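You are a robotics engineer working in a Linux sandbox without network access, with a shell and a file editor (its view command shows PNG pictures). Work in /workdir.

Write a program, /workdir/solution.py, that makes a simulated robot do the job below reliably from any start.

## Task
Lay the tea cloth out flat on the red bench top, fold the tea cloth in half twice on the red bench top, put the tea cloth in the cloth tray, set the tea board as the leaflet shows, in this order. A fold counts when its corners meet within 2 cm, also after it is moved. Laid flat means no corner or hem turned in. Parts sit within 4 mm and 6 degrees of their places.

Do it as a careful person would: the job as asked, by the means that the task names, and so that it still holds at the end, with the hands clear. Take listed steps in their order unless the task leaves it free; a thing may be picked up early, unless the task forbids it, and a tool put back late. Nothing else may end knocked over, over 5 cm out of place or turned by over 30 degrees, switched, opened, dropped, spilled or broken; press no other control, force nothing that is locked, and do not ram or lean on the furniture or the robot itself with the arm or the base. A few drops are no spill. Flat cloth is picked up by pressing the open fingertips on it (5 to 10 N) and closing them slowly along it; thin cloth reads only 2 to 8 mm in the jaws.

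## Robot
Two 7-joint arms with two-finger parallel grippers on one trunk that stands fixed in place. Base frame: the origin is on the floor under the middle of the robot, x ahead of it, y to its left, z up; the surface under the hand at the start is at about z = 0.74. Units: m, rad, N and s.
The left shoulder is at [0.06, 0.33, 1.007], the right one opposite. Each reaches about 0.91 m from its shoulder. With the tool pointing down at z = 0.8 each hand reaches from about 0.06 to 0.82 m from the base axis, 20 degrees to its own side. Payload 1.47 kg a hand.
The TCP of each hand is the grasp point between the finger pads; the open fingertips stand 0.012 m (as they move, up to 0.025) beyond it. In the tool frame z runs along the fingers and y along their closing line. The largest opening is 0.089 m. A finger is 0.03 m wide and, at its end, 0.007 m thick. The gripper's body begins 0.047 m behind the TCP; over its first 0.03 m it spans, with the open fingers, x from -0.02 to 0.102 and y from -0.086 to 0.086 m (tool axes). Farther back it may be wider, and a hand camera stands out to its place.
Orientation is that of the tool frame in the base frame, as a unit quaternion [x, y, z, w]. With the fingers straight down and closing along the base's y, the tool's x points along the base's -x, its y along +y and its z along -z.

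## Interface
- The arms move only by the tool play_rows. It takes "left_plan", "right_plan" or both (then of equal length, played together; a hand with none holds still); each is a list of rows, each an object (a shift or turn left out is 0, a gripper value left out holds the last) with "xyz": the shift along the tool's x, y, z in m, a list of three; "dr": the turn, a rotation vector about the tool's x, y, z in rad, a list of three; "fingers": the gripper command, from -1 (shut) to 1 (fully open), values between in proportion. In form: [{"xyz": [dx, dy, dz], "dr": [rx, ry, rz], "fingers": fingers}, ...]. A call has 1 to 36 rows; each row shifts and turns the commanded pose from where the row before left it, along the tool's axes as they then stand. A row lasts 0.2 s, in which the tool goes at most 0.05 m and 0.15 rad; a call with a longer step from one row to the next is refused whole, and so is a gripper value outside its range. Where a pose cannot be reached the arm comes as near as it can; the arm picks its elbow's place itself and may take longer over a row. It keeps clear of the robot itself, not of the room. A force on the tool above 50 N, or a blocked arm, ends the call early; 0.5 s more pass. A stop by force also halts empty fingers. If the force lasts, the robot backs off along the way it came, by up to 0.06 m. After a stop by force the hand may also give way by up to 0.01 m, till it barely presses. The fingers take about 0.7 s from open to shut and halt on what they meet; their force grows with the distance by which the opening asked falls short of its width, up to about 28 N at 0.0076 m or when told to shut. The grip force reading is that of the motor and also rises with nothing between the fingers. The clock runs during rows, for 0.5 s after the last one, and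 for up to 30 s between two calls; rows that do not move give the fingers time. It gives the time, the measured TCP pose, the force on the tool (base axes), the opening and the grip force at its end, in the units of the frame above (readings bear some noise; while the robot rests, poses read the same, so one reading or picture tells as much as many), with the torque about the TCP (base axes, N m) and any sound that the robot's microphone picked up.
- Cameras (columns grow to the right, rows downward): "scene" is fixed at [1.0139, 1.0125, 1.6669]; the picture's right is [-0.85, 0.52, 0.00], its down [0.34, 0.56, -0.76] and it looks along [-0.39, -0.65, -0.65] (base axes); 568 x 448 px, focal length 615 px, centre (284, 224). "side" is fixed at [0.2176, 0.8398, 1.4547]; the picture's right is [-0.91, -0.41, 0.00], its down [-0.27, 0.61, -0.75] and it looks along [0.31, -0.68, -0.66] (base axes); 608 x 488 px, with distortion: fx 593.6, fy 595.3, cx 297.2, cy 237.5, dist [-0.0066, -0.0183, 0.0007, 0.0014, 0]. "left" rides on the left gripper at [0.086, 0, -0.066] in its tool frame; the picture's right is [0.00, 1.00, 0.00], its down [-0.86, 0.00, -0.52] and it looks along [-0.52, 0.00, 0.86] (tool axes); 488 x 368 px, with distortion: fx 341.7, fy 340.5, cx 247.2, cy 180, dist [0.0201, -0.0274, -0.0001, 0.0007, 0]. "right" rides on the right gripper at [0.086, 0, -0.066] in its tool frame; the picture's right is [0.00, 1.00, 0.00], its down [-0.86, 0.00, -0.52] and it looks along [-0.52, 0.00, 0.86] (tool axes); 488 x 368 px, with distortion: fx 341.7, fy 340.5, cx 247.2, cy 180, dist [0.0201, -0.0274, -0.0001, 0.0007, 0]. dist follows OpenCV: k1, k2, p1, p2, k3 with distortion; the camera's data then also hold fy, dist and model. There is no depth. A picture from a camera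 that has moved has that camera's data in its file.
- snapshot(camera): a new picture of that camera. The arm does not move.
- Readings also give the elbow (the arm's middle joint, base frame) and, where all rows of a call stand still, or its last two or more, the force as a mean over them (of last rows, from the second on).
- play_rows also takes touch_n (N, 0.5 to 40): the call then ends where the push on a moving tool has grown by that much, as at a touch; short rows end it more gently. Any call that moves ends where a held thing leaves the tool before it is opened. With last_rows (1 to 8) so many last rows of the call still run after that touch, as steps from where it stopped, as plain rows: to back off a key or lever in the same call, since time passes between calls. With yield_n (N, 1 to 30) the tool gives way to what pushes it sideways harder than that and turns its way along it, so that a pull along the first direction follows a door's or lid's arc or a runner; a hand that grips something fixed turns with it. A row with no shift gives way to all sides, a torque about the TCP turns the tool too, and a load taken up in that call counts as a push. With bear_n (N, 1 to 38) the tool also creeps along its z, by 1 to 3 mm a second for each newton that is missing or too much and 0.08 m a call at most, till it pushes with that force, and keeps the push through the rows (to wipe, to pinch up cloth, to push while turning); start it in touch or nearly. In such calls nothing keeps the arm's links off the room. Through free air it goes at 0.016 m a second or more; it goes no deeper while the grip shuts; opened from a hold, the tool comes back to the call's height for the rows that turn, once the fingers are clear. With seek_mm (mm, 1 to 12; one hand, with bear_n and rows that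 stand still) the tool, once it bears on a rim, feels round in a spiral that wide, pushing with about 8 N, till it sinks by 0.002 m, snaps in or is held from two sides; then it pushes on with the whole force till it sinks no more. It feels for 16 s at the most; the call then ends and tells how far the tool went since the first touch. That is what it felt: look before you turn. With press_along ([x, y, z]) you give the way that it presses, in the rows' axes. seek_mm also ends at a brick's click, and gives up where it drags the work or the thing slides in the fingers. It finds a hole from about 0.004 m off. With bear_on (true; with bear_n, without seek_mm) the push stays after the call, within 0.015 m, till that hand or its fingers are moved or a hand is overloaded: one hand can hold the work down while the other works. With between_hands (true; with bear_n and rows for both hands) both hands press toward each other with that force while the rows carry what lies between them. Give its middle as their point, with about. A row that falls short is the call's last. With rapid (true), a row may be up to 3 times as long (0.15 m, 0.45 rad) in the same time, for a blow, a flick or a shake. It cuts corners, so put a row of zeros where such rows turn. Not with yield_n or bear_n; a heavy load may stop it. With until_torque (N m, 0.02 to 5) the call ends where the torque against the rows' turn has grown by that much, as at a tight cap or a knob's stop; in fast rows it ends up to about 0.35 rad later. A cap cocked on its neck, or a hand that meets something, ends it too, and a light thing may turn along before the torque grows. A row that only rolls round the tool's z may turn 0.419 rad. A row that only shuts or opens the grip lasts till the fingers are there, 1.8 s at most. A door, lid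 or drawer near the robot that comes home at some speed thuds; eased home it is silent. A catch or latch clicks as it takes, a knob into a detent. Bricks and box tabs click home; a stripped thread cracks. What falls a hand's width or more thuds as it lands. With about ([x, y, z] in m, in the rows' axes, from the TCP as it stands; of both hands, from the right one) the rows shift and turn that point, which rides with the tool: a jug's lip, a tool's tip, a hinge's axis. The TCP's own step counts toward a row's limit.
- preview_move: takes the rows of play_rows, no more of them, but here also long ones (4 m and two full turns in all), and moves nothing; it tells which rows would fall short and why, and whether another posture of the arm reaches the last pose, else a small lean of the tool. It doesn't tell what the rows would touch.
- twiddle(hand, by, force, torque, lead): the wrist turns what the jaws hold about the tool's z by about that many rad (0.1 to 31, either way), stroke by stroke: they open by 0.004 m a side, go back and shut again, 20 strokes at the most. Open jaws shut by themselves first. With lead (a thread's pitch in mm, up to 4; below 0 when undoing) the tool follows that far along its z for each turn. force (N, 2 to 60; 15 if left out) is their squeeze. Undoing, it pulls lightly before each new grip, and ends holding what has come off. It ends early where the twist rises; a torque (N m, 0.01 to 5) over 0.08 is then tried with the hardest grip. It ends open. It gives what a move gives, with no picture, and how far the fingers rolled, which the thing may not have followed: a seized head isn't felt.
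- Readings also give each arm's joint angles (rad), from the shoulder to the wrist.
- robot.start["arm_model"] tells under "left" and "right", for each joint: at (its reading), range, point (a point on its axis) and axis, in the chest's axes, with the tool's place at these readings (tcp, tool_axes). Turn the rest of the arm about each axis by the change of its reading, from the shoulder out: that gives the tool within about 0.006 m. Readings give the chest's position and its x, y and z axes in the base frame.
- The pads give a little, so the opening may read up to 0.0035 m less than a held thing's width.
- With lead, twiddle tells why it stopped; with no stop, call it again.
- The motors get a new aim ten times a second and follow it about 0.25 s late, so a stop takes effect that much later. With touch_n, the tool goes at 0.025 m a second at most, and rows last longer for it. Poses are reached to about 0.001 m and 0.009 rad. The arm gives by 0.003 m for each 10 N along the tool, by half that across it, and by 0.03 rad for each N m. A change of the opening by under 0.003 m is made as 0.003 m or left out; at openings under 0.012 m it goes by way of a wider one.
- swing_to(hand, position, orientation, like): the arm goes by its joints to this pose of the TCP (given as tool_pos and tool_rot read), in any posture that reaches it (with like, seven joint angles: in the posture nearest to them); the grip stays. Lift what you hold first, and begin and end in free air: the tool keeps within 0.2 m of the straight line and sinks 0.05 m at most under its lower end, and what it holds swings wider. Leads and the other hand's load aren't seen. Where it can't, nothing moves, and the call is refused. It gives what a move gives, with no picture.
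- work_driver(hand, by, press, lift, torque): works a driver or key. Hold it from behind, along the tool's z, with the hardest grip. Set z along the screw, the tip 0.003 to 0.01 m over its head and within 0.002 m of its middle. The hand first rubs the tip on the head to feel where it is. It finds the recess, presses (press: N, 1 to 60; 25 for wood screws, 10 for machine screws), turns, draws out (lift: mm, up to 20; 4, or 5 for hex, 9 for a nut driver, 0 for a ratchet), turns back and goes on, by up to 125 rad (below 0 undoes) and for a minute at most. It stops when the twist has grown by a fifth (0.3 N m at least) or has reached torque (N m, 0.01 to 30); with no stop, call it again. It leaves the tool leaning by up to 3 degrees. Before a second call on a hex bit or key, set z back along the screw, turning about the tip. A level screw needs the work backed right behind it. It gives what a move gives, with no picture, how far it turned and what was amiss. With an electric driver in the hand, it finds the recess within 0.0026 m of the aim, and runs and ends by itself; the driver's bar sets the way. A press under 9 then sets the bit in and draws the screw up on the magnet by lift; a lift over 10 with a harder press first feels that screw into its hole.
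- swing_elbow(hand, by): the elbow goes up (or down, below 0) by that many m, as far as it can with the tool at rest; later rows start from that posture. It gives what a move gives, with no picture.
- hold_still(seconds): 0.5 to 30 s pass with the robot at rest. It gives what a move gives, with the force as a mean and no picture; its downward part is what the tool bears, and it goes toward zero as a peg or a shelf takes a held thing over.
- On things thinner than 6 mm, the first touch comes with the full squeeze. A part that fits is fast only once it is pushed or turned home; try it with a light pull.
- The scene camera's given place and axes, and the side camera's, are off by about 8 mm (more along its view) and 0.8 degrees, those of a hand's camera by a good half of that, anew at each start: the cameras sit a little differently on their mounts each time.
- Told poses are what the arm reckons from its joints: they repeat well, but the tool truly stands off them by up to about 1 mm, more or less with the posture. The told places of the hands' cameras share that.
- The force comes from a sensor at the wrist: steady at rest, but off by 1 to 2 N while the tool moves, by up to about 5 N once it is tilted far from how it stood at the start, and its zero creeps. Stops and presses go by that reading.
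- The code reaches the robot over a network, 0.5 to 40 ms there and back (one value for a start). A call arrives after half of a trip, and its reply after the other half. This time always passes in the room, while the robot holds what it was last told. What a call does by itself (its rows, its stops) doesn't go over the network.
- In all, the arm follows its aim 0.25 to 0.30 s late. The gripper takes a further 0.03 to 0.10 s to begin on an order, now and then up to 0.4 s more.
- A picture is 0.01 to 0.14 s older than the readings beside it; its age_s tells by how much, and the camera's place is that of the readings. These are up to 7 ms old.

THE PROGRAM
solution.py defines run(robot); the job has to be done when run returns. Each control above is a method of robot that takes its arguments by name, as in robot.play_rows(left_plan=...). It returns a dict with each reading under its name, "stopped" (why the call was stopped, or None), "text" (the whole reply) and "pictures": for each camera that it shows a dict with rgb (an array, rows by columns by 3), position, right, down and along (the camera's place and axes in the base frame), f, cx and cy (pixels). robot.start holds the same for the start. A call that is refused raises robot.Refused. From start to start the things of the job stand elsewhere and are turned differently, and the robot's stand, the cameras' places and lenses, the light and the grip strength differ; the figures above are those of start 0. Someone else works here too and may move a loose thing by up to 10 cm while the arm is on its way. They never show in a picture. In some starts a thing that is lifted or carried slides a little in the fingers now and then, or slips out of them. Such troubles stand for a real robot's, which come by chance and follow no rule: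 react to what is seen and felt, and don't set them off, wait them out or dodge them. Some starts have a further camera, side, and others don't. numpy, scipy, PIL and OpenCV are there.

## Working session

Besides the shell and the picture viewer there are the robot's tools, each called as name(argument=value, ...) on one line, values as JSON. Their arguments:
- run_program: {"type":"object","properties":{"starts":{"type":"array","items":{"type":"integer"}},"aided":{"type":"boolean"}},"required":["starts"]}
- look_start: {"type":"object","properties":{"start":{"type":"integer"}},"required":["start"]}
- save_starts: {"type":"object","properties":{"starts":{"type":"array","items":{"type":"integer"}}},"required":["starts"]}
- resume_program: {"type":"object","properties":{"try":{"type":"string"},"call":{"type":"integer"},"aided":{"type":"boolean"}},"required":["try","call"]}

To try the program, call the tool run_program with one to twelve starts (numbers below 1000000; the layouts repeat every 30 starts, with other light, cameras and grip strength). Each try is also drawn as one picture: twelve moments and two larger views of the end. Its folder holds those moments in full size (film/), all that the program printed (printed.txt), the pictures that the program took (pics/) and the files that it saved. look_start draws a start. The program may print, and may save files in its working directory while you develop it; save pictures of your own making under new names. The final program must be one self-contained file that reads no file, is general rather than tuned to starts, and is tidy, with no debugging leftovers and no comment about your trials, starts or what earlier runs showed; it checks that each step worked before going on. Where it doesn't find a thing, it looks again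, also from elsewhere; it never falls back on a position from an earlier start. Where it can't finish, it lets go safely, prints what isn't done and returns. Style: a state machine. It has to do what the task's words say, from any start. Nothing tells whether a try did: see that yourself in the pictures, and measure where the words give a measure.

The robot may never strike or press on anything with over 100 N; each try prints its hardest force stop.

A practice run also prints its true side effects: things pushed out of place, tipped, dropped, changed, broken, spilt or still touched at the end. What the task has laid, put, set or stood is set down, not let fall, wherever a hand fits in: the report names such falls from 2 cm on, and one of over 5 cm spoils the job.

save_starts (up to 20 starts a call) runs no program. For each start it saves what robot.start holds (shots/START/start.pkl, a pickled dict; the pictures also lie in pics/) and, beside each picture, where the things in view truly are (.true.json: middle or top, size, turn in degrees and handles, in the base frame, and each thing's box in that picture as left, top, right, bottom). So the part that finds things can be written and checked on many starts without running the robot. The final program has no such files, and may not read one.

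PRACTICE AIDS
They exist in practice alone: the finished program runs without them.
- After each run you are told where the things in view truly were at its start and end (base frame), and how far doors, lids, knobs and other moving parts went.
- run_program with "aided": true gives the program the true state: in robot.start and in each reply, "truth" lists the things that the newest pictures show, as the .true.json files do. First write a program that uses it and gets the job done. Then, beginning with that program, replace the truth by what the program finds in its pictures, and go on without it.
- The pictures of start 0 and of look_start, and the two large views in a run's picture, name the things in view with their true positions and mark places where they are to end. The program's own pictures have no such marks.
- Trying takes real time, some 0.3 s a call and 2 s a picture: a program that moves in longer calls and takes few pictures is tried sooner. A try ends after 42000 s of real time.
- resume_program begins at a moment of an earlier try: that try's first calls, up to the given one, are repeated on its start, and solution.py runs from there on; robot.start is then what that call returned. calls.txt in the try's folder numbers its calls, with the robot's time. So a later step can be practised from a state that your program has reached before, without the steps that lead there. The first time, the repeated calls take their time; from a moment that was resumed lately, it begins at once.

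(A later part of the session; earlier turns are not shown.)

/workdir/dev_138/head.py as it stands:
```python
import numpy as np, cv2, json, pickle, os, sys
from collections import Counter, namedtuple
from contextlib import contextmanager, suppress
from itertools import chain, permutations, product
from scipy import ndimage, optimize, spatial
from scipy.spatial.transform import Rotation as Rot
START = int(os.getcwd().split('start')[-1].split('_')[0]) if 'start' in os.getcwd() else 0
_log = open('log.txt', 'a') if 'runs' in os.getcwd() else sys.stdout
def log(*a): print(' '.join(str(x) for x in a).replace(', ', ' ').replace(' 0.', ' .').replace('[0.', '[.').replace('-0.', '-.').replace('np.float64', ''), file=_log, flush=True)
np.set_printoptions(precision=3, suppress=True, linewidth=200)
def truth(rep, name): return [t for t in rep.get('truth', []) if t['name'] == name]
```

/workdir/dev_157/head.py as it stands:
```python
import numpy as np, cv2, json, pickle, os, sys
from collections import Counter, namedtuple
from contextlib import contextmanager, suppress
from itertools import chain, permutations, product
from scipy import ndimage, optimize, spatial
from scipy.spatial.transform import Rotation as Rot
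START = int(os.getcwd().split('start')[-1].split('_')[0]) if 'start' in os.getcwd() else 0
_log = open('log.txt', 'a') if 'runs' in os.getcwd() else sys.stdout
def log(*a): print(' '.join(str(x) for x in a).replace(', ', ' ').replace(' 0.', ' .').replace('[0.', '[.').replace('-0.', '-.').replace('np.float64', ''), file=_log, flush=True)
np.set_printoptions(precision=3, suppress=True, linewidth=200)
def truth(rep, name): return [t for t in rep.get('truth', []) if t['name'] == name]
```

```bash
cd /workdir; ls; cmp solution.py solution_157.py && echo same; wc -l solution.py; ls dev
```

```text
dev
dev_075
dev_086
dev_087
dev_094
dev_099
dev_100
dev_106
dev_119
dev_123
dev_127
dev_131
dev_132
dev_135
dev_138
dev_146
dev_156
dev_157
pics
runs
shots
solution.py
solution_138.py
solution_146.py
solution_156.py
solution_157.py
start0
view
same
2306 solution.py
base0.py
checks.py
chk1.py
chk2.py
chk3.py
clr.py
cols.sh
cshots.py
cz.py
dr.py
dr2.py
draws.py
e1.py
e10.py
e11.py
e12.py
e13.py
e14.py
e15.py
e16.py
e17.py
e18.py
e19.py
e2.py
e20.py
e21.py
e22.py
e23.py
e24.py
e25.py
e26.py
e26_good.py
e27.py
e28.py
e29.py
e3.py
e30.py
e31.py
e32.py
e33.py
e34.py
e4.py
e40.py
e41.py
e42.py
e43.py
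e44.py
e45.py
e46.py
e47.py
e48.py
e49.py
e5.py
e50.py
e51.py
e52.py
e53.py
e54.py
e55.py
e56.py
e57.py
e58.py
e59.py
e6.py
e7.py
e8.py
e9.py
ears.py
ed.py
edge.py
final.py
first.sh
fl.sh
flat.py
folds.py
folds2.py
folds3.py
folds4.py
gab.py
gab2.py
head.py
heaps.py
held.py
hems.py
hemveto.py
hl.py
hs.py
hs2.py
hs3.py
hv.py
kite.py
lane.py
last.sh
lay.py
layers.py
ld.py
lib.py
lid.py
looks.py
m_arm.py
m_bench.py
m_cloth.py
m_geo.py
m_job.py
m_parts.py
m_view.py
mk.sh
mkd.sh
mock.py
mock2.py
mock3.py
mont.py
mounts071.pkl
names.py
notch.py
old_cloth.py
osh.sh
pairfit.py
pairfit2.py
pairfit3.py
pairs.py
phase.py
pics.sh
plan_tow.py
policy.py
prof.py
rows.sh
sc.py
sc2.py
scr.py
seq.sh
show.sh
sides.py
sl.sh
snaps.py
soldev.py
spine.py
sq.sh
stows.py
stretch.py
supp.py
t1.py
t2.py
t3.py
t4.py
t5.py
tint.py
tipshow.py
top.py
topc.py
tracks.py
trayl.py
trk2.py
trk3.py
tuck.py
variant.txt
ver.py
virt.py
vis0.py
ways645.pkl
wv.py
x_cloth.py
x_dbg.py
x_truth.py
zoom.py
```

save_starts(starts=[0])

```text
shots/0: start.pkl, pics/000_scene.true.json, pics/000_right.true.json, pics/000_left.true.json, pics/000_side.true.json
```

```bash
cd /workdir; wc -l dev/m_*.py dev/head.py; cat dev/m_job.py; for d in runs/158_*; do echo $d $(tail -1 $d/calls.txt | cut -c1-80); done; ls runs/158_start727 | head -20
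```

```text
   154 dev/m_arm.py
   440 dev/m_bench.py
   883 dev/m_cloth.py
   153 dev/m_geo.py
   253 dev/m_job.py
   345 dev/m_parts.py
   101 dev/m_view.py
    11 dev/head.py
  2340 total
class Job:
    """The state machine. Each state is a method that returns the name of the next one."""

    STEPS = ("lay the cloth flat", "fold the cloth twice", "put the cloth in the tray", "set the tea board")
    LONGEST = 4800  # seconds after which no more is tried on the cloth
    STATES = {  # how often a state may be entered, and the state that follows if it goes wrong
        "wake": (3, "wake"), "clear": (30, "survey"), "survey": (36, "survey"), "raise_part": (36, "survey"), "shift_heap": (4, "survey"),
        "judge": (500, "survey"), "slide_heap": (80, "judge"), "draw_hem": (100, "judge"), "lay_anew": (80, "judge"),
        "tow": (70, "judge"), "scrape": (60, "judge"), "smooth": (60, "judge"), "shake_out": (40, "judge"),
        "fold": (7, "judge"), "stow": (9, "survey"), "judge_tray": (10, "survey"), "set_board": (50, "survey"), "search": (7, "survey")}
    MEANS = {  # from how large a share of the cloth on which means are tried in turn, while none gets it further
        0.8: "smooth scrape smooth scrape smooth scrape smooth scrape smooth lay_anew " * 3,
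        0.6: "lay_anew scrape tow lay_anew scrape tow lay_anew draw_hem lay_anew",
        0.0: "lay_anew draw_hem lay_anew draw_hem lay_anew draw_hem lay_anew"}

    def __init__(self, robot):
        self.arms = Arms(robot)
        self.bench = Bench(self.arms)
        self.parts = Parts(self.arms, self.bench)
        self.spreader = Spreader(self.arms, self.bench)
        self.folder = Folder(self.arms, self.bench)
        self.done, self.tries = 0, Counter()
        self.cloth_at = self.sight = None
        self.start_afresh(0.0)

    def start_afresh(self, share):
        """Forgets which means were tried, as the cloth lies in a new way."""
        self.best_share, self.lately, self.towed = share, Counter(), []
        if share < 0.6:
            self.trailed = []

    def work(self):
        state = "wake"
        state = dbg(restore, self, state)
        while state:
            dbg(enter, self, state)
            most, fallback = self.STATES[state]
            self.tries[state] += 1
            self.lately[state] += 1
            if self.tries[state] > most or (self.arms.last["time"] > self.LONGEST and not self.done):
                break
            try:
                state = getattr(self, state)()
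            except (Trouble, ValueError, IndexError) as trouble:
                print("%s: %s" % (state, trouble))
                dbg(trouble_log, self, trouble)
                self.let_go()
                state = fallback
        self.let_go()
        if self.done < len(self.STEPS):
            print("Not done: " + ", ".join(self.STEPS[self.done:]))

    def let_go(self):
        """Frees both hands and takes them to their places of rest."""
        for _ in range(3):
            try:
                if self.bench.zone is not None:
                    self.spreader.let_go()
                self.arms.park(HANDS)
                return
            except Trouble as trouble:
                dbg(log, "TROUBLE in let_go", trouble)
                print("letting go: %s" % trouble)
                self.arms.untangle()

    def wake(self):
        for hand in HANDS:
            self.arms.swing(hand, HOME[hand])
        self.bench.survey()
        self.bench.calibrate()
        self.bench.choose_zone()
        dbg(log, "zone", self.bench.zone, "near", self.bench.near, "far", self.bench.far, "parts", len(self.bench.loose))
        return "clear"

    def survey(self):
        self.bench.survey()
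        if self.bench.patches and self.lately["raise_part"] < 8:
            return "raise_part"
        return "set_board" if self.done >= 3 else "clear"

    def search(self):
        """Takes the hands away, to look over the bench for a missing part."""
        self.let_go()
        return "survey"

    def raise_part(self):
        """Stands up a part that has fallen over."""
        if any(self.parts.raise_up(*patch) for patch in self.bench.patches):
            return "survey"
        return "set_board" if self.done >= 3 else "clear"

    def clear(self):
        """Moves one part out of the way of the cloth."""
        bench, folded = self.bench, self.done == 2

        def cost(places):
            hindrance = bench.hindrance(places, folded, 0.012)
            return (norm(places - part.at) + 0.4 * (reach("left", places) > 0.68) + 9 * (bench.tray.distance(places) < 0.1)
                    + np.where(hindrance < bench.hindrance(part.at, folded) - 0.5, 10 * hindrance, np.inf))

        blocking = sorted((part for part in bench.loose if bench.hindrance(part.at, folded) > folded), key=lambda part: bench.hindrance(part.at, folded))
        may_shift = not folded and self.tries["shift_heap"] < 3
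        covered = may_shift and bench.covered()
        for part in () if covered else blocking:
            if self.parts.move_aside(part, cost):
                return "clear"
        for hand in HANDS:
            self.parts.retire(hand)
        self.cloth_at = bench.heap_middle()
        if self.cloth_at is None:
            return "judge_tray"
        bench.clutter &= ~bench.heap
        hidden = len(bench.loose) < len(SEATS) and not self.tries["judge"] and not self.tries["shift_heap"]
        stuck = may_shift and any(bench.off_zone(part.at) < -0.04 for part in blocking)
        return "shift_heap" if covered or hidden or stuck else "judge"

    def shift_heap(self):
        """Takes the cloth off parts that it hides or hems in."""
        sight = self.spreader.look("left", self.cloth_at, 0.45)
        self.arms.park(["left"])
        self.spreader.shift_heap(sight)
        return "survey"

    def judge(self):
        """Looks how the cloth lies, and picks the means to get it flat."""
        sight = self.sight = self.spreader.look("left", self.cloth_at, 0.53)
        self.arms.park(["left"])
        self.cloth_at, share = sight.centre, sight.open_share()
        if sight.is_stack():
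            return "stow" if self.done == 2 else "shake_out"
        if not self.best_share - 0.2 < share < self.best_share + 0.03:
            self.start_afresh(share)
        if norm(sight.centre - self.cloth_place()) > (0.045 if share < 0.33 else 0.15 if share < 0.6 else 0.105) and self.lately["slide_heap"] < 2:
            return "slide_heap"
        self.done = int(sight.is_flat())
        if self.done:
            return "fold" if share > 0.99 or self.lately["smooth"] > 1 else "smooth"
        sharp = share > 0.8 and sight.cuts.max() < BLUNT and self.lately["smooth"] < 2
        barred = {"smooth": sight.cuts.max() > 0.07, "scrape": sharp or not sight.tucks([]),
                  "lay_anew": not self.spreader.hem_grips(sight)}
        due = Counter()
        for state in next(means for least, means in self.MEANS.items() if share > least).split():
            due[state] += 1
            if self.lately[state] < due[state] and not barred.get(state):
                return state
        return "shake_out"

    def cloth_place(self):
        """Where the cloth should lie: a heap to one side, so that there is room to draw it out."""
        return self.bench.zone + np.array([-0.01, 0.08]) * (self.sight.open_share() < 0.33)

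    def slide_heap(self):
        if self.spreader.slide_heap(self.sight, self.cloth_place()):
            self.cloth_at = self.bench.zone
        return "judge"

    def draw_hem(self):
        if self.spreader.draw_hem(self.sight, self.lately["draw_hem"] - 1):
            self.cloth_at = self.bench.zone
        return "judge"

    def tow(self):
        way = self.spreader.tow(self.sight, self.towed)
        if way is not None:
            self.towed.append(way)
            self.cloth_at = self.bench.zone
        return "judge"

    def scrape(self):
        """Uses an edge of the bench with a drop behind it. If that is the right end, towing is tried by turns."""
        bench = self.bench
        free = bench.lane and all(bench.lane.distance(part.at) > -0.03 for part in bench.loose)
        if bench.near < LEAST_NEAR and not (free and self.lately["scrape"] % 4 != 1):
            return "tow"
        self.cloth_at, self.trailed = bench.zone, []
        self.towed = self.spreader.scrape(self.sight, self.towed)
        return "judge"

    def shake_out(self):
        """Lifts the cloth by one spot, each time by another, and lays it down loosely for a new beginning."""
        self.start_afresh(0.0)
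        self.done, self.cloth_at = 0, self.sight.centre
        hand = self.spreader.take_up(self.sight, 2.4 * self.tries["shake_out"])
        self.cloth_at = self.bench.zone
        self.spreader.put_down(hand, self.bench.zone, 0.17)
        return "judge"

    def lay_anew(self):
        self.cloth_at = self.bench.zone
        options = self.spreader.hem_grips(self.sight, trailed=self.trailed)
        lay = options[0 if self.sight.open_share() > 0.75 else (self.lately["lay_anew"] - 1) % len(options)]
        self.trailed = self.trailed[-4:] + [lay]
        self.spreader.lay_anew(lay)
        turn = np.arccos(lay.trail) - lay.bearing
        self.trailed = [old._replace(bearing=old.bearing + turn) for old in self.trailed]
        return "judge"

    def smooth(self):
        self.spreader.smooth(self.sight)
        return "judge"

    def fold(self):
        self.start_afresh(0.0)
        self.cloth_at = self.folder.fold_second(self.folder.take_side(self.folder.fold_first(self.sight)))
        self.folder.pat_corners(self.folder.look("left", self.cloth_at, 0.35, 0.008))
        if not self.folder.check(self.cloth_at, 0)[0]:
            raise Trouble("the folds are not clean")
        self.done = 2
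        return "stow"

    def stow(self):
        """Draws the folded cloth into the tray, unless a part has to be moved out of its way first."""
        bench = self.bench
        bench.find_tray()
        sight = self.folder.look("left", self.cloth_at, 0.35, 0.008)
        self.cloth_at = sight.centre
        if not sight.is_stack():
            raise Trouble("the folds are not clean")
        tail, edge = sight.middles[np.argsort(sight.middles[:, 0])[[0, -1]]]
        bench.track = bench.tow_track(tail, angle_of(edge - tail), 10)
        self.arms.park(["left"])
        if self.lately["stow"] == 1 and any(bench.off_track(part.at) < -0.02 for part in bench.loose):
            return "survey"
        self.folder.stow(edge, *bench.track)
        return "judge_tray"

    def judge_tray(self):
        """Looks whether the cloth lies in the tray with its corners together; if not, it is taken out again."""
        self.bench.find_tray()
        clean, self.sight = self.folder.check(self.bench.tray.centre, self.bench.track[1][-1], self.bench.tray)
        self.arms.park(["left"])
        if self.done < 2:
            return "shake_out"
        self.done = 3 if clean else 0
        return "survey"

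    def set_board(self):
        """Checks the board, and brings the next part of the leaflet nearer to it or sets it."""
        bench = self.bench
        view = self.parts.review_board()
        seat = next((seat for seat in SEATS if seat not in bench.seated), None)
        if seat is None:
            self.done = 4
            return None
        bench.loose = [part for part in bench.loose if not part.base]
        bench.loose += self.parts.strays(view, seat)
        parts = sorted((part for part in bench.loose if part.kind is seat.kind), key=lambda part: (-part.base, norm(part.at - bench.board.centre)))
        if not parts:
            print("The %s is not in view." % seat.kind.name)
            return "search"
        if not self.parts.bring_near(parts[0], seat):
            self.parts.seat(parts[0], seat)
        return "set_board"
runs/158_start722 1510 3253.2 s play_rows
runs/158_start726 880 1712.6 s play_rows
runs/158_start727 1128 2047.1 s swing_to
runs/158_start728 636 1241.3 s play_rows
runs/158_start729 2022 4800.2 s play_rows
runs/158_start730 684 1271.6 s play_rows
runs/158_start731 648 1290.1 s play_rows
runs/158_start734 706 1297.0 s play_rows
runs/158_start735 721 1372.9 s play_rows
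runs/158_start736 603 1148.7 s swing_to
runs/158_start737 1209 2251.1 s play_rows
runs/158_start738 714 1382.7 s play_rows
calls.txt
film
film.png
pics
printed.txt
solution.py
```

```bash
cd /workdir; grep -n "^def \|^class \|    def " dev/m_cloth.py; for s in 722 727 729 730; do echo == $s; cat runs/158_start$s/printed.txt | head -40; done; head -5 runs/158_start727/calls.txt
```

```text
15:def tips_at(hand, xy, height, yaw, lean=(0, 0)):
20:def splay(hand, way):
25:def level_lean(hand, xy, yaw, lean):
31:def outline_of(mask, grid):
43:def fit_line(points):
48:def crossing(first, second):
59:def bend_of(edge, span):
64:def peaks_of(bend, least):
68:def corners_of(edge):
90:def quad_of(edge):
101:def cloth_cells(view, grid, level):
108:def inward_of(edge, span):
114:def beat_along(edge, light, grid):
123:def stripes_from(edge, light, grid):
131:def weave_of(points, light):
138:class Sight:
141:    def __init__(self, view, grid, allowed, level):
162:    def corner_near(self, i):
173:    def dent(self):
178:    def open_share(self):
181:    def blunt_towards(self, way):
185:    def hem_fit(self, way):
190:    def short_towards(self, way):
195:    def corner_gap(self, bearing):
202:    def is_flat(self):
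205:    def is_stack(self):
208:    def is_folded(self, bearing):
212:    def stretches(self):
225:    def span_and_sag(self, path):
230:    def tucks(self, tried):
244:    def whole_hems(self):
254:    def straight_sides(self):
265:    def slack_hems(self):
280:def lay_track(length, drag):
287:def scrape_track(far):
292:class Cloth:
295:    def __init__(self, arms, bench):
299:    def look(self, hand, at, distance=0.5, level=0.002, within=None):
307:    def retire(self, hands):
313:    def lift_off(self, hands):
322:    def unhook(self):
335:    def holds(self, hand):
338:    def let_go(self):
355:    def grip_yaw(self, hand, place, way, turn=None):
360:        def cost(yaw):
368:    def strain(self, places, yaws, splayed=False):
374:    def pinch(self, grips, width, lead=1.0, lift=0.025, splayed=False):
394:    def slide_jaws(self, hands, widths, lead, force):
399:    def unpinch(self, hands, width=PLEAT, lead=1.0, floor=0.002):
406:    def slip_off(self, hand, width, *then):
414:class Spreader(Cloth):
417:    def take_up(self, sight, bearing):
439:    def put_down(self, hand, place, spread):
446:    def stretch(self, most):
454:    def lay_pair(self, trail):
463:        def both(centre, high, span, done, lean):
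468:        def follow(stages, step):
471:        def crowding(end):
490:    def drag(self, ways, width):
503:    def slide_way(self, sight, points, way, most):
521:    def slide_heap(self, sight, place):
530:    def shift_heap(self, sight):
544:    def tow(self, sight, tried):
563:    def pair_ways(self, tracks):
565:        def way(hand, offset):
582:    def draw_ways(self, leader, corner, spot, body):
599:    def scrape_ways(self, sight, tuck, leader, inset):
620:    def scrape(self, sight, tried):
632:    def draw_hem(self, sight, skip):
644:    def lay_by(self, hem, trail):
656:    def hem_grips(self, sight, trails=(1, -1), trailed=()):
675:    def lay_anew(self, lay):
684:    def pull_apart(self, tips, cuts):
709:    def smooth(self, sight):
715:class Strip:
718:    def __init__(self, corners):
722:    def at(self, a, b):
725:    def holding(self, a, b, high, lean):
731:class Folder(Cloth):
734:    def fold_first(self, sight):
762:    def loose_corners(self, expected):
771:    def take_side(self, corners):
778:        def ridge(a, b, high, lean=0.4):
781:        def side(a, high=0.026):
812:    def fold_second(self, corners):
828:    def check(self, at, bearing, tray=None):
837:    def pat_corners(self, sight):
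848:    def squeeze_edge(self, edge, way, yaw):
867:    def stow(self, edge, places, yaws):
== 722
set_board: a move was stopped: stopped in row 20 (right hand): the held thing left the tool; the commanded pose is now the measured one
== 727
stow: the grip does not hold all layers
stow: the grip does not hold all layers
stow: the grip does not hold all layers
stow: the grip does not hold all layers
stow: the grip does not hold all layers
stow: the grip does not hold all layers
stow: the grip does not hold all layers
stow: the grip does not hold all layers
Not done: put the cloth in the tray, set the tea board
== 729
fold: the first fold is not clean
fold: the folds are not clean
Not done: lay the cloth flat, fold the cloth twice, put the cloth in the tray, set the tea board
== 730
clear: the hand met something over the cup
1 4.0 s swing_to
2 7.6 s swing_to
3 9.2 s play_rows
4 10.2 s hold_still
5 10.2 s snapshot
```

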